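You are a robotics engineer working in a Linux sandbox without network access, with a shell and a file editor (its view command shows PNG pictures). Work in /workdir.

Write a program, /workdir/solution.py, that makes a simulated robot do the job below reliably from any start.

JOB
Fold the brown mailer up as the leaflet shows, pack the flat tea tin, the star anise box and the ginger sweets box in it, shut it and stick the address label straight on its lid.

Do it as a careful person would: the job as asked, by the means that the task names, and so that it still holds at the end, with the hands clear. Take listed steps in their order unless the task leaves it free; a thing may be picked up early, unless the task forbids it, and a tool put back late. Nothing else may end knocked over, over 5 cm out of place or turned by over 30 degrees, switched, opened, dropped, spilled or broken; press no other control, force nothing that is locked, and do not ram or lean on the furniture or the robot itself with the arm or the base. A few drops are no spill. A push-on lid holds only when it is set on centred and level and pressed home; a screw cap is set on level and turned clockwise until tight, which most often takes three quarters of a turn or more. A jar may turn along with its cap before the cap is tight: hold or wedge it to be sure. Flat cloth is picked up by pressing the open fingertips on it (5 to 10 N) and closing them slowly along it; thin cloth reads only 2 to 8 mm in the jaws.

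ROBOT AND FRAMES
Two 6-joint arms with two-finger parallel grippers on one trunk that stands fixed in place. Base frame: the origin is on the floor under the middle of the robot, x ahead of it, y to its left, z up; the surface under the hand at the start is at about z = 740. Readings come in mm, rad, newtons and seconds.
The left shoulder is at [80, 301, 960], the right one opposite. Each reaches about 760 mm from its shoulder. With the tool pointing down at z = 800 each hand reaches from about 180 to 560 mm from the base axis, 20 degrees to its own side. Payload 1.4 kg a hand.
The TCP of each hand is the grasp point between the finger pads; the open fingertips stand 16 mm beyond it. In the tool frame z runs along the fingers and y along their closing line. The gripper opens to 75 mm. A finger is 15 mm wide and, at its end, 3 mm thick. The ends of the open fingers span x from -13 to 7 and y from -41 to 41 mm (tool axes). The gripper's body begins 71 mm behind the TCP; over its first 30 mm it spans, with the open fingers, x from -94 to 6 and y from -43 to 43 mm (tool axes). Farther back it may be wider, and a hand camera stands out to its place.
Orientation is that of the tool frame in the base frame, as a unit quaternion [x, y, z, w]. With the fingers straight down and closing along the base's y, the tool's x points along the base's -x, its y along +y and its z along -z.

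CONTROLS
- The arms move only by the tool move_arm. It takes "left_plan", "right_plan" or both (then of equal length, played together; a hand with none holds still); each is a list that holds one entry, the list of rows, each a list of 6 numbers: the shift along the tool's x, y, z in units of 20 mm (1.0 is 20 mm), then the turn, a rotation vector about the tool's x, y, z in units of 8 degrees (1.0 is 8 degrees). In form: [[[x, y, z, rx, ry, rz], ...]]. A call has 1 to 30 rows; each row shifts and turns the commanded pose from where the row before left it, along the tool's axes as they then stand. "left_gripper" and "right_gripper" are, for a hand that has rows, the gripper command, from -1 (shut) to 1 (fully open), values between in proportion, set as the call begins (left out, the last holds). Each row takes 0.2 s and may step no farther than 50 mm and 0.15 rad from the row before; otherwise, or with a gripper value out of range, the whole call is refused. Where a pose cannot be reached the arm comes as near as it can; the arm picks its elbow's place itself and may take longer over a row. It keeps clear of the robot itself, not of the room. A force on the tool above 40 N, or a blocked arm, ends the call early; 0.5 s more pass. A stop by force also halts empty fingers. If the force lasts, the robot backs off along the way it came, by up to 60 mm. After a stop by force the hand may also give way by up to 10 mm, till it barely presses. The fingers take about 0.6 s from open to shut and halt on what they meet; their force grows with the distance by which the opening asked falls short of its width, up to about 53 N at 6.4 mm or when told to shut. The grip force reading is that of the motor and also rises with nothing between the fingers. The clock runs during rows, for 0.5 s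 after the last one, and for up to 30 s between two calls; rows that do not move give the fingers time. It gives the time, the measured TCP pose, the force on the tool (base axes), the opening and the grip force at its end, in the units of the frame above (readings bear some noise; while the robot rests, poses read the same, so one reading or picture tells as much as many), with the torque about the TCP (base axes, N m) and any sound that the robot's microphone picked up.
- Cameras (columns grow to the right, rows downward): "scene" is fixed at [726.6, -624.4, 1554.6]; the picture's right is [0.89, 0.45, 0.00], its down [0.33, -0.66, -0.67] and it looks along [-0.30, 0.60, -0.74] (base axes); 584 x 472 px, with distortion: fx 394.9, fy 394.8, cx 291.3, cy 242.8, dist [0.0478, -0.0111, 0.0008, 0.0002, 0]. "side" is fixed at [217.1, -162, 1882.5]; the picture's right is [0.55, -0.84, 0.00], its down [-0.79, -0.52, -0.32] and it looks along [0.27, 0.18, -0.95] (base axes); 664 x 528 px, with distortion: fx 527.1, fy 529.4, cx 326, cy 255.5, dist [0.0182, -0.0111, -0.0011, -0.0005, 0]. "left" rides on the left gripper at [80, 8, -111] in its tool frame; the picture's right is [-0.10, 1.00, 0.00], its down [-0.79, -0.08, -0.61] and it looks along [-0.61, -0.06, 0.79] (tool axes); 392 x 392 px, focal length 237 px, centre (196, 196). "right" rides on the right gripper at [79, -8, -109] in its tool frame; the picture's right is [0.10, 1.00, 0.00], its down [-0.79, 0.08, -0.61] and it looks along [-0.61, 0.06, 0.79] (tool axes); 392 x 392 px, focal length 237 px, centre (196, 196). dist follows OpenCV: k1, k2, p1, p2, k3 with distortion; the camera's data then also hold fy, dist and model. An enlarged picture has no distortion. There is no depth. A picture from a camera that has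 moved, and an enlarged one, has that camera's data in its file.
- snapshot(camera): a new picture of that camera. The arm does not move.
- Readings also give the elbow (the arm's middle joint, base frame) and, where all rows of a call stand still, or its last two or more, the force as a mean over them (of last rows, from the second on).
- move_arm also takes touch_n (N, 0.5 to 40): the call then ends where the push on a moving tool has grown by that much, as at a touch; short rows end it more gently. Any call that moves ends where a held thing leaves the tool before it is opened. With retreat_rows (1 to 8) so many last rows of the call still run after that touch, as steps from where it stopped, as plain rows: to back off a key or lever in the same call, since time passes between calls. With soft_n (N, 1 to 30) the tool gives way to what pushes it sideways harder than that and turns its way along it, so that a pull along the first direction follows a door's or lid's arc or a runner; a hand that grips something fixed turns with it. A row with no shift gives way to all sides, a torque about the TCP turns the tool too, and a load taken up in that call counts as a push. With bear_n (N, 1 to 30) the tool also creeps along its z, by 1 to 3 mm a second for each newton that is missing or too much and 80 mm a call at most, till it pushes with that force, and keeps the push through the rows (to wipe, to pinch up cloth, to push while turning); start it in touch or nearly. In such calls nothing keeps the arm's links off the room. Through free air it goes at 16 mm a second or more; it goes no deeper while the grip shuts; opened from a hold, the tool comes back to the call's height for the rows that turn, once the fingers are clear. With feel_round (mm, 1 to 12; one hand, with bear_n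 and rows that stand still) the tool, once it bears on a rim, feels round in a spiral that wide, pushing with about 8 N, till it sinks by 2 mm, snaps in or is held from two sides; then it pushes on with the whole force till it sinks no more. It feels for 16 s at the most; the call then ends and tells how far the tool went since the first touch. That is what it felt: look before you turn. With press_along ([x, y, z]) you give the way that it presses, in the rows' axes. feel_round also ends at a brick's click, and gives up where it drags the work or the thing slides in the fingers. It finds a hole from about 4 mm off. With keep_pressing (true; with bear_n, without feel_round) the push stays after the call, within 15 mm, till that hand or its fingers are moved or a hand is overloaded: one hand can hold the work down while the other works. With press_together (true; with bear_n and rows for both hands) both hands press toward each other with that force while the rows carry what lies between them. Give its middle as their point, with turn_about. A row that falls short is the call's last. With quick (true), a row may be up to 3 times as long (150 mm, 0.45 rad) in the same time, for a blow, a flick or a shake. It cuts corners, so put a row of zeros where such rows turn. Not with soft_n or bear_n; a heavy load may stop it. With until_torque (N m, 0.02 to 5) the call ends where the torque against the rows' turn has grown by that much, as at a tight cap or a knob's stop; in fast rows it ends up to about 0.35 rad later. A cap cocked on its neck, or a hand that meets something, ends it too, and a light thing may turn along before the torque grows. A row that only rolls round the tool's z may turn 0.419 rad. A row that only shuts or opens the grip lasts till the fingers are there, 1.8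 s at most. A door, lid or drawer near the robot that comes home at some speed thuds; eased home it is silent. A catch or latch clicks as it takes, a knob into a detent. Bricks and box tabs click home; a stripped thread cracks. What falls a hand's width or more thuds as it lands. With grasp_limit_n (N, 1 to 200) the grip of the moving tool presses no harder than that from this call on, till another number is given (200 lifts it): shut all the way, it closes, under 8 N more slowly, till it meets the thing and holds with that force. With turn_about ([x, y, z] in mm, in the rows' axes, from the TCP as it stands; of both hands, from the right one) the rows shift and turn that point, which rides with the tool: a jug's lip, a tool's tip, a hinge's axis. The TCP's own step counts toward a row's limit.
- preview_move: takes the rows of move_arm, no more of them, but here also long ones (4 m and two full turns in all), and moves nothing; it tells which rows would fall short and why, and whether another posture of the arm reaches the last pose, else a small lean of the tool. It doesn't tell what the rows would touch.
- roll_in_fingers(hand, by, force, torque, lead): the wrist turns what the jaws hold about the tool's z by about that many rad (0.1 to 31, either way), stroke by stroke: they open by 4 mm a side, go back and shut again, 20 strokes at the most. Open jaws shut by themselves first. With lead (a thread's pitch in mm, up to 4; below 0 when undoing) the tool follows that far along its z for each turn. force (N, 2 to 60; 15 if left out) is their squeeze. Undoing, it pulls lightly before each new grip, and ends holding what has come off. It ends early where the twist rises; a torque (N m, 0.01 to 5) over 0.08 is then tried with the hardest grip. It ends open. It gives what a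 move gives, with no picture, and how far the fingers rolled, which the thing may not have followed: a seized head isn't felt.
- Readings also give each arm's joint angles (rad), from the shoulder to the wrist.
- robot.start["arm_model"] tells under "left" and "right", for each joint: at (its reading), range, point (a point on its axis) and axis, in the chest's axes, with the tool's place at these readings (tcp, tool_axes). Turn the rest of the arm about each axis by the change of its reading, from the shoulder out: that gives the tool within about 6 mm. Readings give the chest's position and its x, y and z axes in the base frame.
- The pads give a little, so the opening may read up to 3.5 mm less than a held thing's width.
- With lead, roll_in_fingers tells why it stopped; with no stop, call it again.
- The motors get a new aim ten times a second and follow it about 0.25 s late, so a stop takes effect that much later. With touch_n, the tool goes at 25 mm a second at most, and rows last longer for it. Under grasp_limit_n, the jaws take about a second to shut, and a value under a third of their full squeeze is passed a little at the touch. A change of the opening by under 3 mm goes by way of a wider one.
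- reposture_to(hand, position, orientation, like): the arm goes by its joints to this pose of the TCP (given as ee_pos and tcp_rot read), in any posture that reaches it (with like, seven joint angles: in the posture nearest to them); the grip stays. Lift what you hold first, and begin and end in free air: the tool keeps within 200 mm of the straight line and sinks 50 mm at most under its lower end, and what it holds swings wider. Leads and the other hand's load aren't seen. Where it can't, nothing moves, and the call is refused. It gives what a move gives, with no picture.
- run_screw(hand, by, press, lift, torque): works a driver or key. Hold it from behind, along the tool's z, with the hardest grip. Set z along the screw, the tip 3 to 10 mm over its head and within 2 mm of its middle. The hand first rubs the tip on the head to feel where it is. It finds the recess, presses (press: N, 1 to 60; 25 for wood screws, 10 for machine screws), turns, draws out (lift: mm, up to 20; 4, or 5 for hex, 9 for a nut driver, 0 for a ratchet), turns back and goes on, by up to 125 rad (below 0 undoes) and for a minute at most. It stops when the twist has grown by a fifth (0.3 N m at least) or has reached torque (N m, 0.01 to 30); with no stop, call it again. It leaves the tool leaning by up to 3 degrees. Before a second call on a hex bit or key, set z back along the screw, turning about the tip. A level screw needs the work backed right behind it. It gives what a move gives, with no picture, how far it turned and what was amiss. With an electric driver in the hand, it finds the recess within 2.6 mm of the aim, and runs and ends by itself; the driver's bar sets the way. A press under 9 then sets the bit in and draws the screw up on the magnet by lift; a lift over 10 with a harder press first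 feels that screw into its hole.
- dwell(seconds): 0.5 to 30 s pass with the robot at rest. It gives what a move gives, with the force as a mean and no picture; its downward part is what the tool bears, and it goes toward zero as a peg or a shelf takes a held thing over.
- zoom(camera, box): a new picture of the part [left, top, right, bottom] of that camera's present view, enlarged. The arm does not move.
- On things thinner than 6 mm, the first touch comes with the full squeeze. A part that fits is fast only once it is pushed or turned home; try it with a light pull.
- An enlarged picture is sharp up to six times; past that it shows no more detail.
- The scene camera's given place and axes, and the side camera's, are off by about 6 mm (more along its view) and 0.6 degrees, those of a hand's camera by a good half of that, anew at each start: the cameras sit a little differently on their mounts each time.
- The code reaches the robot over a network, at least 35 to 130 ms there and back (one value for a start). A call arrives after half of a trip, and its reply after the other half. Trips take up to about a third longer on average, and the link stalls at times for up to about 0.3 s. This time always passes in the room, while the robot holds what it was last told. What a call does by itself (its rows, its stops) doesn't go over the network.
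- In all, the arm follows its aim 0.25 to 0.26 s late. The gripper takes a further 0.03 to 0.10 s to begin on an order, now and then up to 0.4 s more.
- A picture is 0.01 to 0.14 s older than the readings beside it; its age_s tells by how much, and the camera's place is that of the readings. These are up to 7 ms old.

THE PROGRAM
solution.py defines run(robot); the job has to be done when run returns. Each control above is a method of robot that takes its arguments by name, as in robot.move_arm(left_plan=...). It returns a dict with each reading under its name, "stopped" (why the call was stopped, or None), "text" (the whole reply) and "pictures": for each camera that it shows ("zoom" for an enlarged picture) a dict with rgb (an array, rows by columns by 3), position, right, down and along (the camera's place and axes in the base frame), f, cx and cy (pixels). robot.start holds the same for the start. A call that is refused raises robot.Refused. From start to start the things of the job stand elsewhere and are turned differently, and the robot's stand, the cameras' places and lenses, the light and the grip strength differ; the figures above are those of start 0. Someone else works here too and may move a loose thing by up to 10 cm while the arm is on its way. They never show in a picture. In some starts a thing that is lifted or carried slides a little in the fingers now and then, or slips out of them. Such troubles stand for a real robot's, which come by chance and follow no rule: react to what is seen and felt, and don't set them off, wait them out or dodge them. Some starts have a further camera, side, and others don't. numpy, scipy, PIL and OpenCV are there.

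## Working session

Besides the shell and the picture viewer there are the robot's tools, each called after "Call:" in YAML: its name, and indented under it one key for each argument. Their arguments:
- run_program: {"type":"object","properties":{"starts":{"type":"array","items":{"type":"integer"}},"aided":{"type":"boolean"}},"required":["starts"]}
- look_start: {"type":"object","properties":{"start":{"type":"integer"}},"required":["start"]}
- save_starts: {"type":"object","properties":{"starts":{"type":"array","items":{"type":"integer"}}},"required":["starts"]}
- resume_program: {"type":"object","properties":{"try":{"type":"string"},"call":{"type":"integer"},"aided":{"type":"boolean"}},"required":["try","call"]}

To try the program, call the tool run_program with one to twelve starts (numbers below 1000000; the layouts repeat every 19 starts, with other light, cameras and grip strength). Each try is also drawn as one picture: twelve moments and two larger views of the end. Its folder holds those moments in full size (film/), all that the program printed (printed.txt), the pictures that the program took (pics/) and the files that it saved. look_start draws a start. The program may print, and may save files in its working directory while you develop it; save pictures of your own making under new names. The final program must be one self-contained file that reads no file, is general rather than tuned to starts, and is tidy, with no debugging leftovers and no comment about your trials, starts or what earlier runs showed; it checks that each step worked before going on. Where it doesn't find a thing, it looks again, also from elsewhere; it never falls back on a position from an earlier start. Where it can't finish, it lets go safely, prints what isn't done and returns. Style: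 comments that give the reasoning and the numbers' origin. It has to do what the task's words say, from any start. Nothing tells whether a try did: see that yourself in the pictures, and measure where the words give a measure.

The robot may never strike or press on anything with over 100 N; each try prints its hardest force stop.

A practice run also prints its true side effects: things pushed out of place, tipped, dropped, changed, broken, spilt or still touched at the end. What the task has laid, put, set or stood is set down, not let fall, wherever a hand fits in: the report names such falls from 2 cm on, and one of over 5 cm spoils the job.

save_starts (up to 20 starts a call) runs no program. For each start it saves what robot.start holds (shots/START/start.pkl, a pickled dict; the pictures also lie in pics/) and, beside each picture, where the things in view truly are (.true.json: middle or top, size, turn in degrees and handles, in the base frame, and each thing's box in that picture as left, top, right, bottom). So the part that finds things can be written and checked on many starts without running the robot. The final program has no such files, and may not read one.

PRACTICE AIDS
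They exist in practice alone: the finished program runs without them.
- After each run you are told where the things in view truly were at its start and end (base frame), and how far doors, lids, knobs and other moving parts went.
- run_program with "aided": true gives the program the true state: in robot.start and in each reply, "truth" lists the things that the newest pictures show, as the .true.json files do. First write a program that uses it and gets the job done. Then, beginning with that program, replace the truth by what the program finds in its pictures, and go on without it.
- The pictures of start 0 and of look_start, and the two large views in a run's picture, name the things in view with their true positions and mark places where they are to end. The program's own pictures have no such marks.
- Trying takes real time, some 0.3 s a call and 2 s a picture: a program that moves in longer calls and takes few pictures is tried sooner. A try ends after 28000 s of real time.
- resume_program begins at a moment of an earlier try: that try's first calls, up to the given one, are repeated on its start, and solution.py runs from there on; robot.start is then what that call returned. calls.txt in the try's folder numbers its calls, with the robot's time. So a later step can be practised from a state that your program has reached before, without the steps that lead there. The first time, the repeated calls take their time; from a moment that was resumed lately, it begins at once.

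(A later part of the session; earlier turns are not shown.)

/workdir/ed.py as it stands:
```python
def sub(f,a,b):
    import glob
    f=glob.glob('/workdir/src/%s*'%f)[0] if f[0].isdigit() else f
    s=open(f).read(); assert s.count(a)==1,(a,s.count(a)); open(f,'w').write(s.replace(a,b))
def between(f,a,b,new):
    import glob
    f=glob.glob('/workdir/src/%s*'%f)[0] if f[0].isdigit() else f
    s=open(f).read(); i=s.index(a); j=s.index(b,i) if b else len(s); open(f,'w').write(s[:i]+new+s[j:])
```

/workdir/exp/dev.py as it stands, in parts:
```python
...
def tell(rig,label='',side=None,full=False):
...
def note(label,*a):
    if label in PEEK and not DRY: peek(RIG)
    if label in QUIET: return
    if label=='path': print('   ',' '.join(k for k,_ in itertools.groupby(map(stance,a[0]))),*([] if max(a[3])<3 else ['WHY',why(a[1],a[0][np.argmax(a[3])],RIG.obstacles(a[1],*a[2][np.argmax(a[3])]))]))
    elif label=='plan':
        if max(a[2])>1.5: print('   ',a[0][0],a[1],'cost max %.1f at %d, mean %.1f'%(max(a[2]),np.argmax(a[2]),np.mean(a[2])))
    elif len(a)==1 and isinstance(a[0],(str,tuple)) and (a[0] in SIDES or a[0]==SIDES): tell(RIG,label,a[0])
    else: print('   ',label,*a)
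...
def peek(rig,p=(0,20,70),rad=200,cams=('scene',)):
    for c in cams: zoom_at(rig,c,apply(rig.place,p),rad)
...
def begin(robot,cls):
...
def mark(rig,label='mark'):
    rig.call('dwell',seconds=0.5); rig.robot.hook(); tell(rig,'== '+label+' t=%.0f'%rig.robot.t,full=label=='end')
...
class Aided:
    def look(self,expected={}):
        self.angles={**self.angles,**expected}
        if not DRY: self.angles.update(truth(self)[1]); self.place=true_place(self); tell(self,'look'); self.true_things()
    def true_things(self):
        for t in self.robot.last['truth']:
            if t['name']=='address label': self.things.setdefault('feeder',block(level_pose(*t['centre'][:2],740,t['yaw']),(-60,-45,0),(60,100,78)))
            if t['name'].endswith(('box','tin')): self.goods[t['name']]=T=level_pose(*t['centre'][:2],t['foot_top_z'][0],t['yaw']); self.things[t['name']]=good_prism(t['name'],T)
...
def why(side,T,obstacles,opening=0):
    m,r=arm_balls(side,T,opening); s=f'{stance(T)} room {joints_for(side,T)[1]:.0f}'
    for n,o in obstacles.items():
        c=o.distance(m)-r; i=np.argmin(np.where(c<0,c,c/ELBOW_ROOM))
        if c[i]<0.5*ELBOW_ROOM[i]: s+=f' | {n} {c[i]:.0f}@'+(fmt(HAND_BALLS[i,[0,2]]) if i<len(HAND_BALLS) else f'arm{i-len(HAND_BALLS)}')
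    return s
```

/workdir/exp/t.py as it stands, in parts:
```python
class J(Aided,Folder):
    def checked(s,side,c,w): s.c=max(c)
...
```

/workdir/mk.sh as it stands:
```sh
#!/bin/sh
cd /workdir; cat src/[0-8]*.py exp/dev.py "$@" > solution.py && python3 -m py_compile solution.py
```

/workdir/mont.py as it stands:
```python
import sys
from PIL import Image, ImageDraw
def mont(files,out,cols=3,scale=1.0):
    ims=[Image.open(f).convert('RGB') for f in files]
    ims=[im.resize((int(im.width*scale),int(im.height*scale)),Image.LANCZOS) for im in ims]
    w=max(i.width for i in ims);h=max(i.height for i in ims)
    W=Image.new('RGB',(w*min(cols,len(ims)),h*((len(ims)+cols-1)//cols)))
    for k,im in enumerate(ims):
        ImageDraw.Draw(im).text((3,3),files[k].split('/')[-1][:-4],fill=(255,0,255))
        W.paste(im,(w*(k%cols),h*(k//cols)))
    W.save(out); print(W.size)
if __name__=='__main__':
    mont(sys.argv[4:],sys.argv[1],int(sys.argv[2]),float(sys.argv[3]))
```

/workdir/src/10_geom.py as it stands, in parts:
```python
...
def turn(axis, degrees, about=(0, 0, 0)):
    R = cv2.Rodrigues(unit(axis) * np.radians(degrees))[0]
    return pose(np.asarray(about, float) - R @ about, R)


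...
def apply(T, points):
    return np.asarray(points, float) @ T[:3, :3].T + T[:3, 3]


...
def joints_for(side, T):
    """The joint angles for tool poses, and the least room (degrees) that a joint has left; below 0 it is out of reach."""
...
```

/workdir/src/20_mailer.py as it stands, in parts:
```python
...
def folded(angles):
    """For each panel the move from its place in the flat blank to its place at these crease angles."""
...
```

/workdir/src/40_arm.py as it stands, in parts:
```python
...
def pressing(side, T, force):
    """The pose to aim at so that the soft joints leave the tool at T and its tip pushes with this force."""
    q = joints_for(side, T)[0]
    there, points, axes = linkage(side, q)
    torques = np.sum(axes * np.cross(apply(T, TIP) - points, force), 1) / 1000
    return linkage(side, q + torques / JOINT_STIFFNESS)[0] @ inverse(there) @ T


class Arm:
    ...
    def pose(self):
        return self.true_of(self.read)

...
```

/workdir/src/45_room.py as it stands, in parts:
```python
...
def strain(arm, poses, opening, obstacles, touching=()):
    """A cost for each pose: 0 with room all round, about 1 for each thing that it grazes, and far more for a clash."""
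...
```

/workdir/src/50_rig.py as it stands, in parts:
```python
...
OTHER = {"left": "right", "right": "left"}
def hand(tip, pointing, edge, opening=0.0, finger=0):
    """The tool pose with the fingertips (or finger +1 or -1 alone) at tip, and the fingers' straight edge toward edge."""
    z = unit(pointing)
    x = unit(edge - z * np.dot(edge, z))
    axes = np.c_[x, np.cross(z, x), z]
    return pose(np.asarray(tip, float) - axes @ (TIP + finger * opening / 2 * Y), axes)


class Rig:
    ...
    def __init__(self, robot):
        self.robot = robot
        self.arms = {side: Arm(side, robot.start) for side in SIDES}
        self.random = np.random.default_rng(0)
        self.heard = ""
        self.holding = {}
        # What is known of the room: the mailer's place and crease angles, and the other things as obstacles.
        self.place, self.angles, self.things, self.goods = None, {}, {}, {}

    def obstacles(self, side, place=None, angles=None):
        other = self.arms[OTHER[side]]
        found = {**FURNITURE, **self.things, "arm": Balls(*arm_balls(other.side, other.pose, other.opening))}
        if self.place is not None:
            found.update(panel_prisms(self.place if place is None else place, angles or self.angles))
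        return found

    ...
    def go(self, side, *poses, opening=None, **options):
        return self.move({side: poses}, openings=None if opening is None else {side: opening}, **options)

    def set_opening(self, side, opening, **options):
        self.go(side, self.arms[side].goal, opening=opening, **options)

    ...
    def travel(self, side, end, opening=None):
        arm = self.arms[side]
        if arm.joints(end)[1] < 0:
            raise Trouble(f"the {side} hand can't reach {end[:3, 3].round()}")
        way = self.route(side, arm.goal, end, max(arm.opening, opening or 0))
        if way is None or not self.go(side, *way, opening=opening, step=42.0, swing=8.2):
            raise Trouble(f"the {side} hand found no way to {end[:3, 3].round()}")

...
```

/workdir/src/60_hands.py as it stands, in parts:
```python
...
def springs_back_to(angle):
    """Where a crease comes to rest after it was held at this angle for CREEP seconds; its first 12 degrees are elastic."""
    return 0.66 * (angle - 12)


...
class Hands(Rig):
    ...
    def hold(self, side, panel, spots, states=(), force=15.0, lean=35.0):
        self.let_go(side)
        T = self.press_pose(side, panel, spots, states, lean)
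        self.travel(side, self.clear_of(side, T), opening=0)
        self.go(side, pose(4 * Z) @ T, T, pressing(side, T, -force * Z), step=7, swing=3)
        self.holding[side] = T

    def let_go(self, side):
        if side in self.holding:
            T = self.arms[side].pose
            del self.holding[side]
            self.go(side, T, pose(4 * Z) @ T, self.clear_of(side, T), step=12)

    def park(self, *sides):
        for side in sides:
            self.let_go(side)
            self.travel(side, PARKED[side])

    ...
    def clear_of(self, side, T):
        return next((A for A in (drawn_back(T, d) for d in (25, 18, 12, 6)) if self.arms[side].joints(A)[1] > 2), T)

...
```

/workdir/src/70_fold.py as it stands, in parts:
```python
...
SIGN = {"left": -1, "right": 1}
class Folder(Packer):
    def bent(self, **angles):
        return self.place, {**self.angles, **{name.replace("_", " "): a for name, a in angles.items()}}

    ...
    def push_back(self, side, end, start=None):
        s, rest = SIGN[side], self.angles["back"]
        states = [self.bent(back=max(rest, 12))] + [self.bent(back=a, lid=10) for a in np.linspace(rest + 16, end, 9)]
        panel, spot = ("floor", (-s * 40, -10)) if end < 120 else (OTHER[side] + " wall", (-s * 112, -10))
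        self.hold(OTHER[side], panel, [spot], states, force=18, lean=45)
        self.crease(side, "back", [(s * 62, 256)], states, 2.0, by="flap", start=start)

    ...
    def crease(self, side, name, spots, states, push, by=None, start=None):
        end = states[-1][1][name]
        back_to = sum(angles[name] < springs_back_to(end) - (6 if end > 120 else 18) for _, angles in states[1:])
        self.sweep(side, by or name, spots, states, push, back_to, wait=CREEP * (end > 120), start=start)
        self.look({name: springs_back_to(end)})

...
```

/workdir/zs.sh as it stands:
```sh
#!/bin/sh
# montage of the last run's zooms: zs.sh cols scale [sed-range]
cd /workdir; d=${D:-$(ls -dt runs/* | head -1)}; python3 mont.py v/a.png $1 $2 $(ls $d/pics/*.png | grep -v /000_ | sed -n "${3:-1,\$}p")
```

Call:
resume_program:
  try: "runs/022_start5"
  call: 140
  aided: true

```text
start 5: the program ran to its end; ended at 566 s after 63 calls; force stops 0; side effects: parcel is still touched; picture: runs/023_start5/film.png
truly, at the start (base frame, mm): brown mailer middle [351.0, 77.0, 741.0], turned -101.0 degrees; flat tea tin middle [357.0, 367.0, 748.0], turned 117.0 degrees; brown mailer inside top [355.0, 76.0, 743.0], turned -101.0 degrees; star anise box middle [500.0, 462.0, 748.0], turned 99.0 degrees; ginger sweets box middle [573.0, 297.0, 748.0], turned -51.0 degrees; address label middle [387.0, -320.0, 815.0], turned -79.0 degrees; brown mailer right front ear middle [238.0, -20.0, 741.0], turned to -0.0 degrees (shut 90.0, open 0.0); brown mailer left inner wall middle [390.0, 276.0, 741.0], turned to 0.0 degrees (shut 90.0, open 0.0); brown mailer right outer wall middle [327.0, -49.0, 741.0], turned to -0.0 degrees (shut 90.0, open 0.0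); brown mailer right wall top middle [319.0, -86.0, 741.0], turned to 0.0 degrees (shut 90.0, open 0.0); brown mailer left wall top middle [383.0, 239.0, 741.0], turned to 0.0 degrees (shut 90.0, open 0.0); brown mailer front wall middle [259.0, 94.0, 741.0], turned to 0.0 degrees (shut 90.0, open 0.0); brown mailer right inner wall middle [312.0, -123.0, 741.0], turned to 0.0 degrees (shut 90.0, open 0.0); brown mailer left outer wall middle [375.0, 202.0, 741.0], turned to -0.0 degrees (shut 90.0, open 0.0); brown mailer left front ear middle [283.0, 208.0, 741.0], turned to -0.0 degrees (shut 90.0, open 0.0); brown mailer right back ear middle [419.0, -55.0, 741.0], turned to 0.0 degrees (shut 90.0, open 0.0)
truly, at the end (base frame, mm): brown mailer middle [406.0, 31.0, 741.0], turned -95.0 degrees; flat tea tin middle [357.0, 367.0, 748.0], turned 117.0 degrees; brown mailer inside top [410.0, 31.0, 743.0], turned -95.0 degrees; star anise box middle [577.0, 493.0, 748.0], turned 95.0 degrees; ginger sweets box middle [418.0, 561.0, 748.0], turned -54.0 degrees; address label middle [387.0, -320.0, 815.0], turned -79.0 degrees; brown mailer right front ear middle [352.0, -55.0, 782.0], turned to 87.8 degrees (shut 90.0, open 0.0); brown mailer right outer wall middle [394.0, -96.0, 741.0], turned to 0.0 degrees (shut 90.0, open 0.0); brown mailer back wall middle [479.0, 25.0, 773.0], turned to 64.8 degrees (shut 90.0, open 0.0); brown mailer right wall top middle [391.0, -134.0, 742.0], turned to 0.3 degrees (shut 90.0, open 0.0); brown mailer front wall middle [335.0, 38.0, 774.0], turned to 69.4 degrees (shut 90.0, open 0.0); brown mailer left back ear middle [463.0, 121.0, 783.0], turned to 80.1 degrees (shut 90.0, open 0.0); brown mailer right back ear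 middle [447.0, -61.0, 783.0], turned to 93.9 degrees (shut 90.0, open 0.0); brown mailer left front ear middle [368.0, 126.0, 782.0], turned to 87.6 degrees (shut 90.0, open 0.0); brown mailer right inner wall middle [387.0, -171.0, 742.0], turned to -0.1 degrees (shut 90.0, open 0.0); brown mailer left outer wall middle [417.0, 159.0, 741.0], turned to 0.0 degrees (shut 90.0, open 0.0)
truly, parts that move: brown mailer right front ear turns from 90 (shut) to 0 (open) degrees: -0 at the start, -6.7 to 148.2 on the way, 87.8 at the end; brown mailer left inner wall turns from 90 (shut) to 0 (open) degrees: 0 at the start, -0.1 to 0 on the way, -0.1 at the end; brown mailer right outer wall turns from 90 (shut) to 0 (open) degrees: -0 at the start, -0 to 1.1 on the way, 0 at the end; brown mailer right wall top turns from 90 (shut) to 0 (open) degrees: 0 at the start, 0 to 0.3 on the way, 0.3 at the end; brown mailer left wall top turns from 90 (shut) to 0 (open) degrees: 0 at the start, 0 to 1 on the way, 0.7 at the end; brown mailer front wall turns from 90 (shut) to 0 (open) degrees: 0 at the start, 0 to 139.5 on the way, 69.4 at the end; brown mailer right inner wall turns from 90 (shut) to 0 (open) degrees: 0 at the start, -0.1 to 0 on the way, -0.1 at the end; brown mailer left outer wall turns from 90 (shut) to 0 (open) degrees: -0 at the start, -0 to 1.6 on the way, 0 at the end
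    -18/43/-120
#145 under: box 405,32,741 y-95 |l tip 4,-79,50 err -1,-1,0 F -2,-3,3
#146 swept: front=139 LFear=-3 RFear=-4 |l tip 6,-18,38 err 3,3,7 F -3,-7,11
#148 look: front=83 LFear=-1 RFear=-1
    -86/21/75 -94/32/75
#154 under: box 405,33,741 y-95 |l tip -63,115,191 err -1,-2,1 F -3,7,0
#156 swept: Lwing=10 lid=20 RBear=-6 |l tip -62,-114,96 err 1,1,3 F 1,1,2
#158 look: lid=9 RBear=-1
#159 == walls t=424:
    r hold the floor down cost max 2.9 at 0, mean 2.9
    -94/32/75 -78/32/75 -63/32/75
#165 under: back=82 LBear=0 |l tip -135,69,26 err -1,-1,-2 F 0,-4,0
#167 swept: back=66 LBear=136 |l tip -57,35,36 err 0,-2,1 F -2,1,0
#169 look: LBear=80
#170 == leftback t=458:
    -54/43/60 -72/43/60
#176 under: box 406,34,741 y-95 back=67 |l tip -133,-76,28 err 1,-3,1 F -0,-1,3
#178 swept: front=71 LFear=148 |l tip -57,-41,36 err 0,-0,1 F -2,2,-4
#180 look: LFear=88
#181 == leftfront t=493:
    108/43/-60 90/43/-75 72/43/-75 63/32/-75
  #184 the right forearm leant on something, up to 12 N
#186 under: box 406,31,741 y-95 back=64 |r tip 135,79,19 err 1,0,-3 F -1,5,-1
#188 swept: lid=8 RBear=158 |r tip 58,50,39 err 0,-0,-1 F 3,-3,2
#190 look: RBear=94
#191 == rightback t=531:
    45/54/-75 68/54/-60
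#197 under: |r tip 134,-81,21 err 0,-1,-2 F 1,-1,-1
#199 swept: front=69 RFear=148 |r tip 59,-45,37 err 1,3,-2 F 2,2,2
#201 look: RFear=88
#202 == rightfront t=565:
#203 == end t=566: box 406,31,741 y-95 back=65 flap=1 front=69 LBear=80 LFear=88 Lwing=10 lid=8 RBear=94 RFear=88
```

```bash
cd /workdir && ./zs.sh 4 0.65
```

```text
(1516, 616)
```

View /workdir/v/a.png

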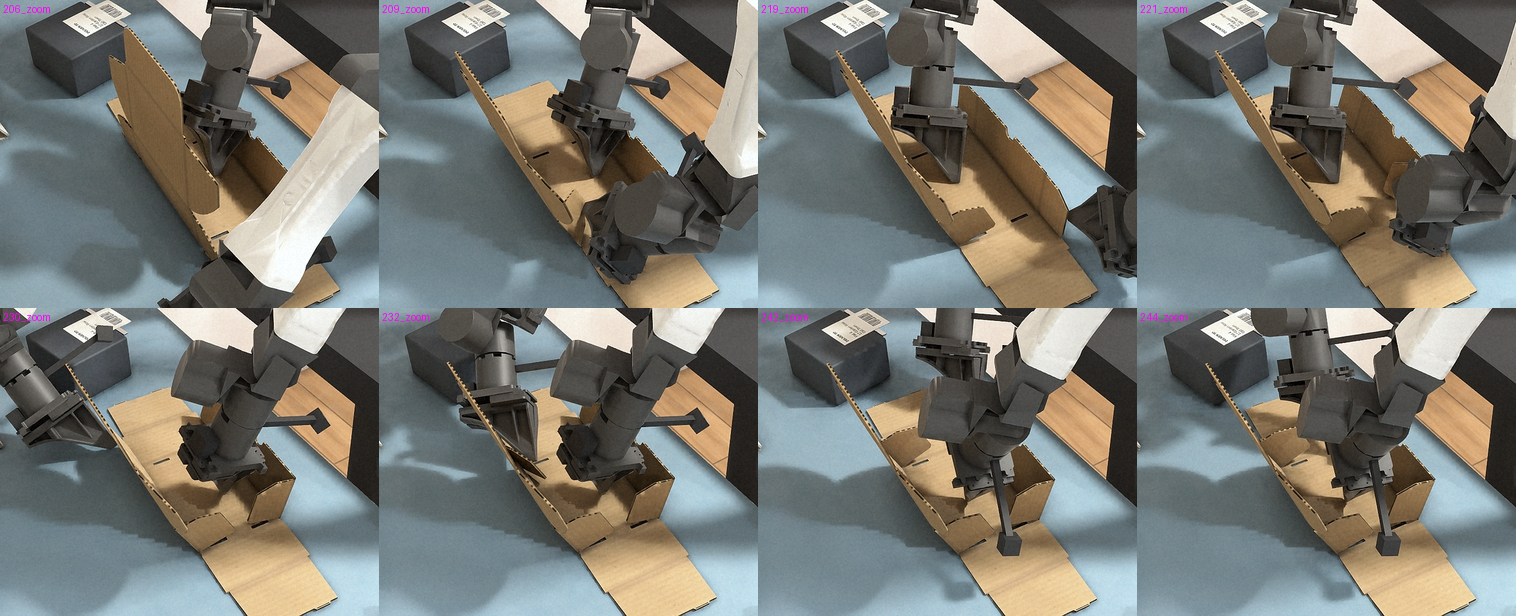

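```bash
cd /workdir && cat >> src/70_fold.py <<'E'

    def best(self, side, ways, opening, what, touching=(), extra=0.0, states=None):
        """Of several ways (runs of poses, one for each state), the one with the most room."""
        ways = np.array(ways)
        costs = np.array([strain(self.arms[side], ways[:, k], opening, self.obstacles(side, *state), touching)
                          for k, state in enumerate(states or ways.shape[1] * [self.bent()])])
        best = np.argmin(costs.max(0) + costs.mean(0) + extra)
        note("path", ways[best], side, states or ways.shape[1] * [self.bent()], costs[:, best], opening)
        self.checked(side, costs[:, best], what)
        return list(ways[best])

    def start_sides(self, side):
        self.park(OTHER[side])
        tilts = [turn(Y, s * a, (s * 93.3, 0, 0)) for s in (-1, 1) for a in (0, 20, 40, 20, 0)]
        grasps = [pose((x, -59.1, 36)) @ turn(Y, lean) @ hand((0, 0, 0), -Z, s * X)
                  for x in (-30, 0, 30) for lean in range(-45, 46, 15) for s in (1, -1)]
        way = self.best(side, [[self.place @ D @ G for D in tilts] for G in grasps], 4, "tilt the box", ["front"],
                        states=[(self.place @ D, {**self.angles, "front": 90}) for D in tilts])
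        outward = pose(-8 * self.place[:3, 1])
        self.travel(side, pose(55 * Z) @ outward @ way[0], opening=50)
        self.go(side, outward @ way[0], way[0], step=12)
        self.set_opening(side, 0)
        for k in (0, 5):
            note("under", side)
            self.go(side, *way[k:k + 3], step=12, swing=5)
            note("swept", side)
            self.go(side, *way[k + 3:k + 5], step=12, swing=5)
        self.set_opening(side, 30)
        self.go(side, pose(55 * Z) @ way[0])
        self.look({"front": 83, "left wall": 14, "right wall": 14})
E
python3 - <<'E'
from ed import *
sub('exp/dev.py',"RIG.obstacles(a[1],*a[2][np.argmax(a[3])]))","RIG.obstacles(a[1],*a[2][np.argmax(a[3])]),*a[4:])")
sub('70','''        back_to = sum(angles[name] < springs_back_to(end) - (6 if end > 120 else 18) for _, angles in states[1:])
''','''        self.farthest[name] = max(self.farthest.get(name, 0), end if end > 120 else end - 14)
        rest = min(springs_back_to(self.farthest[name]), end)
        back_to = sum(angles[name] < rest - 6 for _, angles in states[1:])
''')
sub('70','self.look({name: springs_back_to(end)})','self.look({name: rest})')
sub('50','self.holding = {}','self.holding, self.farthest = {}, {}')
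E
cat > exp/a.py <<'E'
class J(Aided,Folder): pass
def run(robot):
    rig=begin(robot,J); rig.true_things(); PEEK.update(['swept','under']); rig.farthest.update(back=138,front=139)
    rig.push_back('left',90); mark(rig,'walls')
    rig.start_sides('left'); peek(rig)
    mark(rig,'end')
E
./mk.sh exp/a.py && python3 dry.py 23:5 203
```

```text
    r hold the floor down cost max 5.1 at 0, mean 5.1
    -86/21/90 -94/32/90
    -95/60/180 -95/40/180 -95/20/180 -95/40/180 -95/60/180 -95/80/180 85/80/0 -95/80/180 -95/60/180
    l tilt the box cost max 1.7 at 7, mean 1.4
dry ok: 21 calls, 52 s, cpu 6
```

Call:
resume_program:
  try: "runs/023_start5"
  call: 203
  aided: true

```text
start 5: the program ran to its end; ended at 626 s after 27 calls; force stops 0; side effects: none; picture: runs/024_start5/film.png
truly, at the start (base frame, mm): brown mailer middle [351.0, 77.0, 741.0], turned -101.0 degrees; flat tea tin middle [357.0, 367.0, 748.0], turned 117.0 degrees; brown mailer inside top [355.0, 76.0, 743.0], turned -101.0 degrees; star anise box middle [500.0, 462.0, 748.0], turned 99.0 degrees; ginger sweets box middle [573.0, 297.0, 748.0], turned -51.0 degrees; address label middle [387.0, -320.0, 815.0], turned -79.0 degrees; brown mailer right front ear middle [238.0, -20.0, 741.0], turned to -0.0 degrees (shut 90.0, open 0.0); brown mailer left inner wall middle [390.0, 276.0, 741.0], turned to 0.0 degrees (shut 90.0, open 0.0); brown mailer right outer wall middle [327.0, -49.0, 741.0], turned to -0.0 degrees (shut 90.0, open 0.0); brown mailer right wall top middle [319.0, -86.0, 741.0], turned to 0.0 degrees (shut 90.0, open 0.0); brown mailer left wall top middle [383.0, 239.0, 741.0], turned to 0.0 degrees (shut 90.0, open 0.0); brown mailer front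 wall middle [259.0, 94.0, 741.0], turned to 0.0 degrees (shut 90.0, open 0.0); brown mailer right inner wall middle [312.0, -123.0, 741.0], turned to 0.0 degrees (shut 90.0, open 0.0); brown mailer left outer wall middle [375.0, 202.0, 741.0], turned to -0.0 degrees (shut 90.0, open 0.0); brown mailer left front ear middle [283.0, 208.0, 741.0], turned to -0.0 degrees (shut 90.0, open 0.0); brown mailer right back ear middle [419.0, -55.0, 741.0], turned to 0.0 degrees (shut 90.0, open 0.0)
truly, at the end (base frame, mm): brown mailer middle [405.0, 31.0, 741.0], turned -95.0 degrees; flat tea tin middle [357.0, 367.0, 748.0], turned 117.0 degrees; brown mailer inside top [409.0, 31.0, 743.0], turned -95.0 degrees; star anise box middle [577.0, 493.0, 748.0], turned 95.0 degrees; ginger sweets box middle [418.0, 561.0, 748.0], turned -54.0 degrees; address label middle [387.0, -320.0, 815.0], turned -79.0 degrees; brown mailer front wall middle [342.0, 37.0, 775.0], turned to 83.3 degrees (shut 90.0, open 0.0); brown mailer left front ear middle [377.0, 125.0, 777.0], turned to 87.1 degrees (shut 90.0, open 0.0); brown mailer right front ear middle [360.0, -57.0, 777.0], turned to 85.6 degrees (shut 90.0, open 0.0); brown mailer lid middle [482.0, 24.0, 866.0], turned to 8.1 degrees (shut 90.0, open 0.0); brown mailer back wall middle [471.0, 25.0, 775.0], turned to 78.0 degrees (shut 90.0, open 0.0); brown mailer left back ear middle [454.0, 122.0, 779.0], turned to 79.8 degrees (shut 90.0, open 0.0); brown mailer right back ear middle [437.0, -60.0, 779.0], turned to 93.2 degrees (shut 90.0, open 0.0); brown mailer left outer wall middle [416.0, 158.0, 751.0], turned to 15.2 degrees (shut 90.0, open 0.0); brown mailer left lid wing middle [487.0, 132.0, 867.0], turned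 to 9.9 degrees (shut 90.0, open 0.0); brown mailer right outer wall middle [394.0, -95.0, 750.0], turned to 14.2 degrees (shut 90.0, open 0.0)
truly, parts that move: brown mailer right front ear turns from 90 (shut) to 0 (open) degrees: -0 at the start, -6.7 to 148.2 on the way, 85.6 at the end; brown mailer left inner wall turns from 90 (shut) to 0 (open) degrees: 0 at the start, -0.1 to 0 on the way, -0.1 at the end; brown mailer right outer wall turns from 90 (shut) to 0 (open) degrees: -0 at the start, -0 to 37.4 on the way, 14.2 at the end; brown mailer right wall top turns from 90 (shut) to 0 (open) degrees: 0 at the start, 0 to 1.7 on the way, 1.7 at the end; brown mailer left wall top turns from 90 (shut) to 0 (open) degrees: 0 at the start, 0 to 0.7 on the way, 0.5 at the end; brown mailer front wall turns from 90 (shut) to 0 (open) degrees: 0 at the start, 0 to 139.5 on the way, 83.3 at the end; brown mailer right inner wall turns from 90 (shut) to 0 (open) degrees: 0 at the start, -0.1 to 0 on the way, -0.1 at the end; brown mailer left outer wall turns from 90 (shut) to 0 (open) degrees: -0 at the start, -0 to 40 on the way, 15.2 at the end
    r hold the floor down cost max 7.4 at 0, mean 7.4
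    -86/21/90 -94/32/90
#209 under: box 405,33,741 y-95 |l tip -62,137,183 err -0,-1,0 F -1,7,-1
#211 swept: back=92 |l tip -62,40,198 err 0,-0,1 F -2,4,-0
#212 look: back=82
#213 == walls t=594:
    -95/60/180 -95/40/180 -95/20/-180 -95/40/180 -95/60/180 -95/80/180 85/80/0 -95/80/180 -95/60/180
    l tilt the box cost max 1.6 at 7, mean 1.4
#219 under: box 404,33,742 y-95 back=78 front=89 RFear=86 |l tip 2,-60,38 err 2,-1,2 F 0,-1,0 op 2.2
#221 swept: box 406,55,801 y-95 tilt40 Lwall=40 |l tip -43,-61,90 err 2,-2,3 F -1,-2,7 op 2.2
#223 under: box 405,33,742 y-95 Lwall=16 |l tip 2,-61,38 err 3,-1,2 F -3,-5,2 op 2.2
#225 swept: box 403,10,803 y-95 tilt39 Rrim=2 Rwall=37 |l tip 48,-60,90 err 3,-1,3 F -7,-7,-0 op 2.2
#228 look: box 405,31,741 y-95 front=83 Rwall=14
#230 == end t=626: box 405,31,741 y-95 back=78 flap=1 front=83 LBear=80 LFear=87 Lwall=15 Lwing=10 lid=8 RBear=93 RFear=86 Rrim=2 Rwall=14
```

```bash
cd /workdir && ./zs.sh 4 0.65
```

```text
(1516, 616)
```

View /workdir/v/a.png

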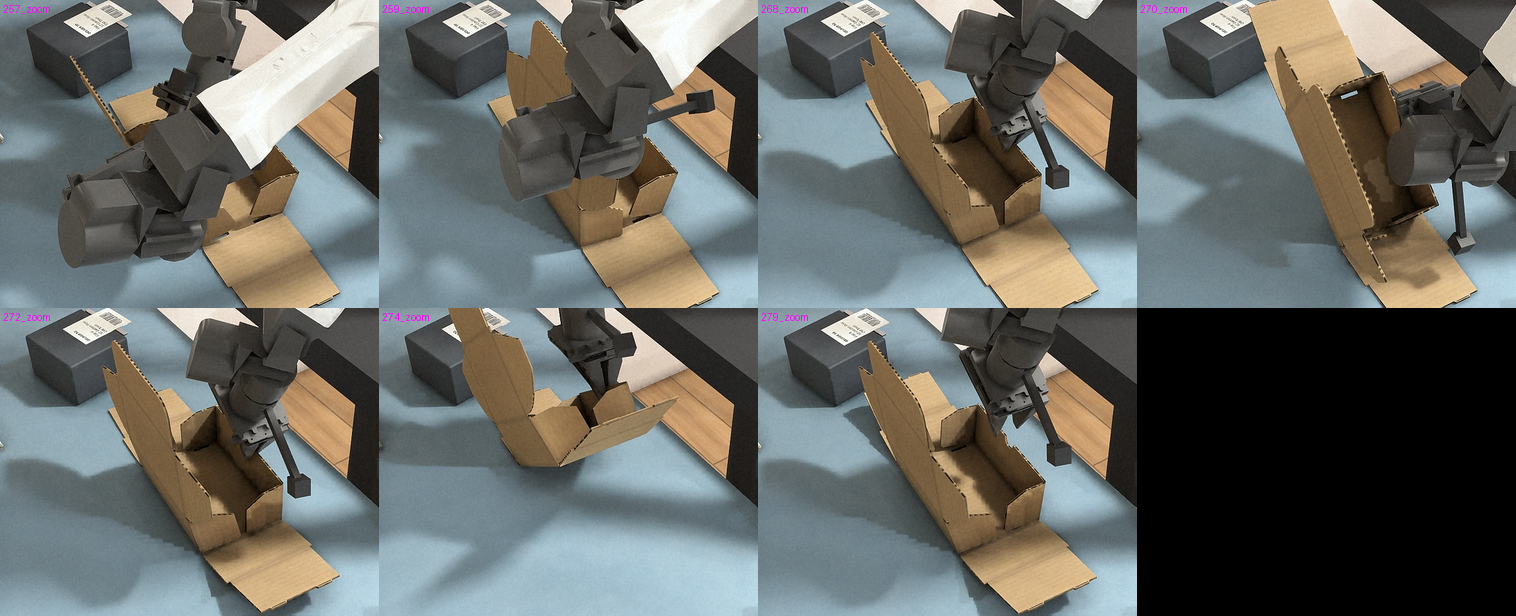

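```bash
cd /workdir && python3 - <<'E'
from ed import *
between('60','    def let_go(','    def park','''    def let_go(self, side):
        if side in self.holding:
            T = self.arms[side].pose
            if self.holding.pop(side) is None:
                self.set_opening(side, 22)
                self.go(side, pose(50 * Z) @ T)
            else:
                self.go(side, T, pose(4 * Z) @ T, self.clear_of(side, T), step=12)

''')
between('70','    def start_sides(',None,'''    def grip_front(self, side, xs=(45,), moves=(np.eye(4),), lean=35):
        """Pinch the front wall upright, with room to carry the box through these moves. Returns the poses for them."""
        self.let_go(side)
        choices = [(x, a, s) for x in xs for a in range(-45, 61, 15) for s in (1, -1)]
        grasps = [pose((SIGN[side] * x, -59.1, 36)) @ turn(Y, SIGN[side] * a) @ hand((0, 0, 0), -Z, s * X) for x, a, s in choices]
        way = self.best(side, [[self.place @ D @ G for D in moves] for G in grasps], 4, "hold the front wall", ["front"],
                        [((a - lean) / 30) ** 2 for _, a, _ in choices],
                        [(self.place @ D, {**self.angles, "front": 90}) for D in moves])
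        outward = pose(-35 * np.cos(np.radians(self.angles["front"])) * self.place[:3, 1])
        self.travel(side, pose(55 * Z) @ outward @ way[0], opening=44)
        self.go(side, outward @ way[0], way[0], step=12)
        self.set_opening(side, 0)
        self.holding[side], self.angles["front"] = None, 90
        return way

    def start_sides(self, side):
        self.park(OTHER[side])
        tilts = [turn(Y, s * a, (s * 93.3, 0, 0)) for s in (-1, 1) for a in (0, 20, 40, 20, 0)]
        self.go(side, *self.grip_front(side, (-30, 0, 30), tilts, lean=10), step=12, swing=5)
        self.look({"left wall": 14, "right wall": 14})

    def raise_side(self, side):
        wall = side + " wall"
        states = [self.bent(**{wall: a}) for a in np.linspace(self.angles[wall], 92, 8)]
        self.crease(side, wall, [(SIGN[side] * 222, -15)], states, 2, by=side + " liner")

    def roll_liner(self, side):
        s, wall, rim, liner = SIGN[side], side + " wall", side + " rim", side + " liner"
        rest, curl = self.angles[wall], self.angles.get(rim, 0) + self.angles.get(liner, 0)
        # The wall's angle, the liner's turn against it and how far the hand leans outward.
        stages = [(rest - 6, curl, 68), (70, curl, 55), (90, curl + 8, 45)]
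        stages += [(90, a, np.interp(a, (20, 90, 125), (42, 16, 0))) for a in (30, 50, 70, 90, 108, 125, 140, 155, 170)
                   if a > curl + 8 or a > 100]
        states = [self.bent(**{wall: w, rim: a / 2, liner: a / 2}) for w, a, _ in stages]
        frames = [folded(angles)[liner] for _, angles in states]
        tips = [apply(F, (s * 211, 0, 0)) for F in frames]
        openings = [52 if a < 120 else 95 - s * tip[0] for (_, a, _), tip in zip(stages, tips)]
        choices = [(y, lean, flip) for y in (-20, -8) for lean in (15, 25, 35) for flip in (1, -1)]
        ways = [[self.place @ pose(tip + y * Y) @ turn(Y, s * out) @ pose(s * (opening / 2 + 2.6 * (a < 60)) * X)
                 @ turn(X, lean) @ hand((0, 0, 0), -Z, flip * Y)
                 for (_, a, out), tip, opening in zip(stages, tips, openings)] for y, lean, flip in choices]
        way = self.best(side, ways, 52, "roll the liner over", (wall, rim, liner), [abs(c[0]) / 30 for c in choices], states)
        aims = [pressing(side, T, 5 * (self.place @ F)[:3, 2]) for T, F in zip(way, frames)]
        self.travel(side, way[0] @ pose(-20 * Z), opening=52)
        self.go(side, way[0], step=8)
        note("under", side)
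        self.go(side, *way[1:3], *aims[3:5], step=8, swing=4)
        note("swept", side)
        self.go(side, *aims[5:-4], step=8, swing=4)
        note("swept", side)
        for T, opening in zip(way[-4:], openings[-4:]):
            self.go(side, pressing(side, T, -3 * Z), opening=opening, step=12)
            note("swept", side)
        self.set_opening(side, 0)
        note("swept", side)
        self.set_opening(side, 30)
        self.go(side, pose(55 * Z) @ way[-1])
        self.look({wall: 90, rim: 90, liner: 90, side + " front ear": 90, side + " back ear": 90})
''')
E
cat > exp/a.py <<'E'
class J(Aided,Folder): pass
def run(robot):
    rig=begin(robot,J); rig.true_things(); PEEK.update(['swept'])
    rig.park('left'); rig.grip_front('right'); rig.look(); rig.push_back('left',90); mark(rig,'walls')
    rig.raise_side('left'); mark(rig,'raised')
    rig.roll_liner('left'); peek(rig)
    mark(rig,'end')
E
./mk.sh exp/a.py && python3 dry.py 24:5 230
```

```text
    85/75/-180
    r hold the floor down cost max 4.8 at 0, mean 4.8
    -94/32/90
    -94/32/90 -86/21/90 -78/32/90
    -79/21/96 -77/34/100 -74/43/105 -72/49/108 -67/56/113 -61/62/121 -51/68/132 -32/73/152 -5/75/180 WHY -5/75/180 room 57 | arm -17@-8,-80 | lid -0@-80,-54 | flap -22@arm0 | left wing -6@-80,-54
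    l roll the liner over cost max 113.8 at 8, mean 38.9Traceback (most recent call last):
  File "/workdir/dry.py", line 31, in <module>
    t0=time.time(); m=Mock(); run(m); print('dry ok: %d calls, %.0f s, cpu %.0f'%(m.n-n,m.t-t,time.time()-t0))
                              ~~~^^^
  File "<string>", line 1194, in run
  File "<string>", line 1045, in roll_liner
  File "<string>", line 1001, in best
  File "<string>", line 750, in checked
Trouble: the left hand has no room to roll the liner over
```

```bash
cd /workdir && python3 - <<'E'
from ed import *
sub('70','''        self.hold(OTHER[side], panel, [spot], states, force=18, lean=45)
''','''        if end > 100:
            self.hold(OTHER[side], panel, [spot], states, force=18, lean=45)
''')
sub('70','for lean in (15, 25, 35)','for lean in (25, 32, 39, 46)')
sub('70','for y in (-20, -8)','for y in (-16, -6, 4)')
E
./mk.sh exp/a.py && python3 dry.py 24:5 230
```

```text
    85/75/-180
    -94/32/90
    -94/32/90 -86/21/90 -78/32/90
    -47/15/106 -43/23/117 -39/29/126 -36/33/132 -31/37/140 -26/40/149 -20/42/158 -12/43/169 -5/44/-180 WHY -5/44/-180 room 36 | arm -5@arm0 | left liner 1@4,14
    l roll the liner over cost max 9.5 at 8, mean 2.8
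dry ok: 28 calls, 63 s, cpu 5
```

```bash
cd /workdir && cat > exp/t.py <<'E'
class J(Aided,Folder): pass
def run(robot):
    rig=begin(robot,J); rig.true_things(); rig.park('left')
    for a in(15,30,45,60):
      for s in(1,-1):
        T=rig.place@pose((45, -59.1, 36)) @ turn(Y, a) @ hand((0, 0, 0), -Z, s * X)
        o=rig.obstacles('right',*rig.bent(front=90))
        print(a,s,strain(rig.arms['right'],T[None],4,o,['front']),why('right',T,o),np.degrees(joints_for('right',T)[0]))
E
./mk.sh exp/t.py && python3 dry.py 24:5 230
```

```text
15 1 [0.8] 85/75/-180 room 56 | front -2@4,14 [ 45.7  36.3 100.1  31.8   9.4  38.3]
15 -1 [10000.] 85/75/0 room -14 | front -2@4,14 | right front ear -6@-37,-28 [  36.2   29.   119.6   21.4   11.2 -132.2]
30 1 [1.4] 85/60/-180 room 59 | front -2@4,14 [ 40.9  29.1 115.6  12.7  20.3  40. ]
30 -1 [10000.] 85/60/0 room -12 | front -2@4,14 | right front ear -9@-25,-28 [  30.8   29.5  130.2    1.7   23.9 -129.8]
45 1 [2.9] 85/45/-180 room 47 | front -2@4,14 | right front ear 3@-3,-41 [ 35.6  26.6 128.4  -8.1  32.5  39.5]
45 -1 [10000.] 85/45/0 room -12 | front -2@4,14 | right front ear -5@-13,-28 | right wall -2@-80,-54 | right rim -1@-80,-54 | right liner 3@-80,-54 [  26.    35.9  137.1  -20.3   37.3 -130.4]
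60 1 [35.5] 85/30/-180 room 37 | table 8@80,-111 | front -2@4,14 | right front ear -9@-3,-41 | right rim 6@80,-111 | right liner -19@80,-111 [ 30.2  30.4 138.3 -33.7  45.   35.3]
60 -1 [10000.] 85/30/0 room -19 | table -12@-80,-54 | front -2@4,14 | right front ear -9@-13,-28 | right wall -6@-80,-80 | right rim -9@-80,-80 | right liner -14@-80,-108 [  22.7   48.2  139.8  -46.9   50.  -136.5]
dry ok: 2 calls, 6 s, cpu 0
```

```bash
cd /workdir && python3 - <<'E'
from ed import *
sub('70','range(-45, 61, 15)','range(-40, 51, 5)')
sub('70','((a - lean) / 30)','((a - lean) / 14)')
sub('70','lean=35):','lean=45):')
sub('70','tilts, lean=10','tilts, lean=20')
E
./mk.sh exp/a.py && python3 dry.py 24:5 230
```

```text
    85/60/-180
    -94/32/90
    -94/32/90 -86/21/90 -78/32/90
    -61/19/102 -58/29/110 -54/37/118 -50/42/124 -44/47/132 -38/51/141 -29/55/152 -17/57/166 -5/58/180
dry ok: 28 calls, 61 s, cpu 5
```

Call:
resume_program:
  try: "runs/024_start5"
  call: 230
  aided: true

```text
start 5: the program ran to its end; ended at 693 s after 37 calls; force stops 0; side effects: parcel front is still touched; parcel left inner is still touched; picture: runs/025_start5/film.png
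truly, at the start (base frame, mm): brown mailer middle [351.0, 77.0, 741.0], turned -101.0 degrees; flat tea tin middle [357.0, 367.0, 748.0], turned 117.0 degrees; brown mailer inside top [355.0, 76.0, 743.0], turned -101.0 degrees; star anise box middle [500.0, 462.0, 748.0], turned 99.0 degrees; ginger sweets box middle [573.0, 297.0, 748.0], turned -51.0 degrees; address label middle [387.0, -320.0, 815.0], turned -79.0 degrees; brown mailer right front ear middle [238.0, -20.0, 741.0], turned to -0.0 degrees (shut 90.0, open 0.0); brown mailer left inner wall middle [390.0, 276.0, 741.0], turned to 0.0 degrees (shut 90.0, open 0.0); brown mailer right outer wall middle [327.0, -49.0, 741.0], turned to -0.0 degrees (shut 90.0, open 0.0); brown mailer right wall top middle [319.0, -86.0, 741.0], turned to 0.0 degrees (shut 90.0, open 0.0); brown mailer left wall top middle [383.0, 239.0, 741.0], turned to 0.0 degrees (shut 90.0, open 0.0); brown mailer front wall middle [259.0, 94.0, 741.0], turned to 0.0 degrees (shut 90.0, open 0.0); brown mailer right inner wall middle [312.0, -123.0, 741.0], turned to 0.0 degrees (shut 90.0, open 0.0); brown mailer left outer wall middle [375.0, 202.0, 741.0], turned to -0.0 degrees (shut 90.0, open 0.0); brown mailer left front ear middle [283.0, 208.0, 741.0], turned to -0.0 degrees (shut 90.0, open 0.0); brown mailer right back ear middle [419.0, -55.0, 741.0], turned to 0.0 degrees (shut 90.0, open 0.0)
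truly, at the end (base frame, mm): brown mailer middle [405.0, 33.0, 743.0], turned -95.0 degrees; flat tea tin middle [357.0, 367.0, 748.0], turned 117.0 degrees; brown mailer inside top [409.0, 32.0, 744.0], turned -95.0 degrees; star anise box middle [577.0, 493.0, 748.0], turned 95.0 degrees; ginger sweets box middle [418.0, 561.0, 748.0], turned -54.0 degrees; address label middle [387.0, -320.0, 815.0], turned -79.0 degrees; brown mailer left inner wall middle [412.0, 112.0, 819.0], turned to 68.5 degrees (shut 90.0, open 0.0); brown mailer left wall top middle [415.0, 147.0, 812.0], turned to 34.5 degrees (shut 90.0, open 0.0); brown mailer right front ear middle [365.0, -57.0, 775.0], turned to 85.6 degrees (shut 90.0, open 0.0); brown mailer front wall middle [346.0, 37.0, 777.0], turned to 89.7 degrees (shut 90.0, open 0.0); brown mailer left front ear middle [381.0, 125.0, 777.0], turned to 88.1 degrees (shut 90.0, open 0.0); brown mailer left outer wall middle [414.0, 137.0, 776.0], turned to 70.4 degrees (shut 90.0, open 0.0); brown mailer left back ear middle [453.0, 121.0, 781.0], turned to 84.2 degrees (shut 90.0, open 0.0); brown mailer left lid wing middle [486.0, 132.0, 869.0], turned to 9.9 degrees (shut 90.0, open 0.0); brown mailer right outer wall middle [394.0, -94.0, 749.0], turned to 13.6 degrees (shut 90.0, open 0.0); brown mailer right back ear middle [437.0, -59.0, 779.0], turned to 93.1 degrees (shut 90.0, open 0.0)
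truly, parts that move: brown mailer right front ear turns from 90 (shut) to 0 (open) degrees: -0 at the start, -0 to 87.8 on the way, 85.6 at the end; brown mailer left inner wall turns from 90 (shut) to 0 (open) degrees: 0 at the start, -0.1 to 123.6 on the way, 68.5 at the end; brown mailer right outer wall turns from 90 (shut) to 0 (open) degrees: -0 at the start, -0 to 37.4 on the way, 13.6 at the end; brown mailer right wall top turns from 90 (shut) to 0 (open) degrees: 0 at the start, 0 to 1.7 on the way, 1 at the end; brown mailer left wall top turns from 90 (shut) to 0 (open) degrees: 0 at the start, 0 to 65.4 on the way, 34.5 at the end; brown mailer front wall turns from 90 (shut) to 0 (open) degrees: 0 at the start, 0 to 90.1 on the way, 89.7 at the end; brown mailer right inner wall turns from 90 (shut) to 0 (open) degrees: 0 at the start, -0.1 to 0.4 on the way, 0.4 at the end; brown mailer left outer wall turns from 90 (shut) to 0 (open) degrees: -0 at the start, -0 to 90.4 on the way, 70.4 at the end
    85/60/-180
#235 look: box 405,31,742 y-95 back=77 front=90
    -86/21/90 -94/32/90
#237 under: |l tip -61,98,195 err 1,-1,0 F -3,10,-2
#239 swept: box 404,31,742 y-95 back=90 flap=-1 lid=10 |l tip -61,39,198 err 0,-1,1 F 2,-8,0
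#240 look: back=82 lid=9
#241 == walls t=657:
    -94/32/90 -86/21/90 -78/32/90
#243 under: Lwall=13 |l tip -221,-17,20 err 1,-2,-1 F -3,5,-3
#245 swept: LBear=89 LFear=89 Lliner=5 Lrim=6 Lwall=87 |l tip -90,-18,132 err 0,-2,0 F -1,2,-1
#246 look: back=79 LFear=88 Lliner=1 Lrim=1 Lwall=40
#247 == raised t=672:
    -68/20/100 -65/31/106 -62/40/113 -58/45/118 -53/51/125 -45/56/134 -36/61/146 -21/64/162 -5/65/180
#249 under: LBear=80 |l tip -201,-7,44 err 0,-1,2 F -1,-1,1 op 52.4
#251 swept: LBear=92 LFear=90 Lliner=13 Lrim=37 Lwall=90 |l tip -84,-7,90 err -2,4,2 F -1,3,0 op 52.2
#253 swept: LBear=97 Lliner=44 Lrim=65 |l tip -76,-8,61 err 5,5,6 F 0,1,4 op 52.4
#255 swept: LBear=95 Lliner=62 Lrim=62 |l tip -73,-7,54 err 2,3,5 F -3,-3,5 op 42.4
#257 swept: LBear=92 Lliner=87 Lrim=56 |l tip -77,-6,43 err 1,3,3 F -4,-4,3 op 34.2
#259 swept: box 404,30,741 y-95 Lliner=98 Lrim=52 |l tip -80,-6,38 err 3,4,6 F -0,1,6 op 30.2
#261 swept: LBear=90 Lliner=112 |l tip -85,-6,36 err 2,4,8 F -0,-3,18 op 19.3
#263 swept: Lliner=124 Lrim=56 |l tip -88,-6,34 err -0,3,6 F -3,0,11 op 8.1
#265 look: box 405,33,743 y-95 tilt1 LBear=84 LFear=88 Lliner=68 Lrim=34 Lwall=72
#267 == end t=694: box 405,33,743 y-95 tilt1 back=80 flap=-1 front=90 LBear=84 LFear=88 Lliner=68 Lrim=34 Lwall=70 Lwing=10 lid=9 RBear=93 RFear=86 Rrim=1 Rwall=14
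```

```bash
cd /workdir && ./zs.sh 4 0.7 3,10
```

```text
(1632, 664)
```

View /workdir/v/a.png

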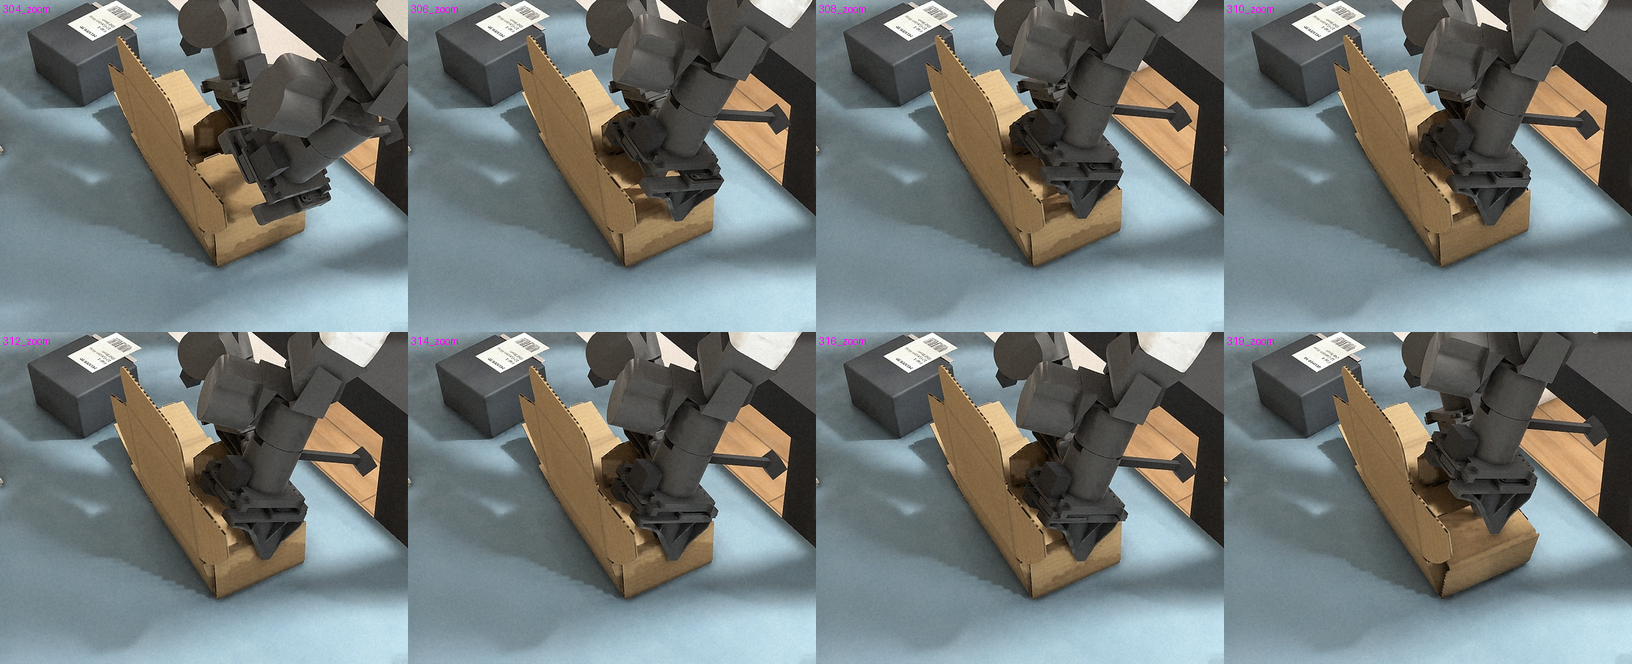

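```bash
cd /workdir && cat > exp/a.py <<'E'
class J(Aided,Folder): pass
def run(robot):
    rig=begin(robot,J); h='left'; T=rig.arms[h].pose
    for n in (8,14,22):
        rig.set_opening(h,16); rig.go(h,pose(6*Z)@T); rig.set_opening(h,0,grasp_limit_n=n); tell(rig,'pinch %d'%n,h)
        for f in (10,20,30,40):
            ok=rig.go(h,pressing(h,pose(6*Z)@T,-f*Z),step=4); tell(rig,'down %d'%f,h)
            if not ok: break
        rig.go(h,rig.arms[h].pose)
    rig.set_opening(h,40); mark(rig,'end')
E
./mk.sh exp/a.py
```

```text
(no output)
```

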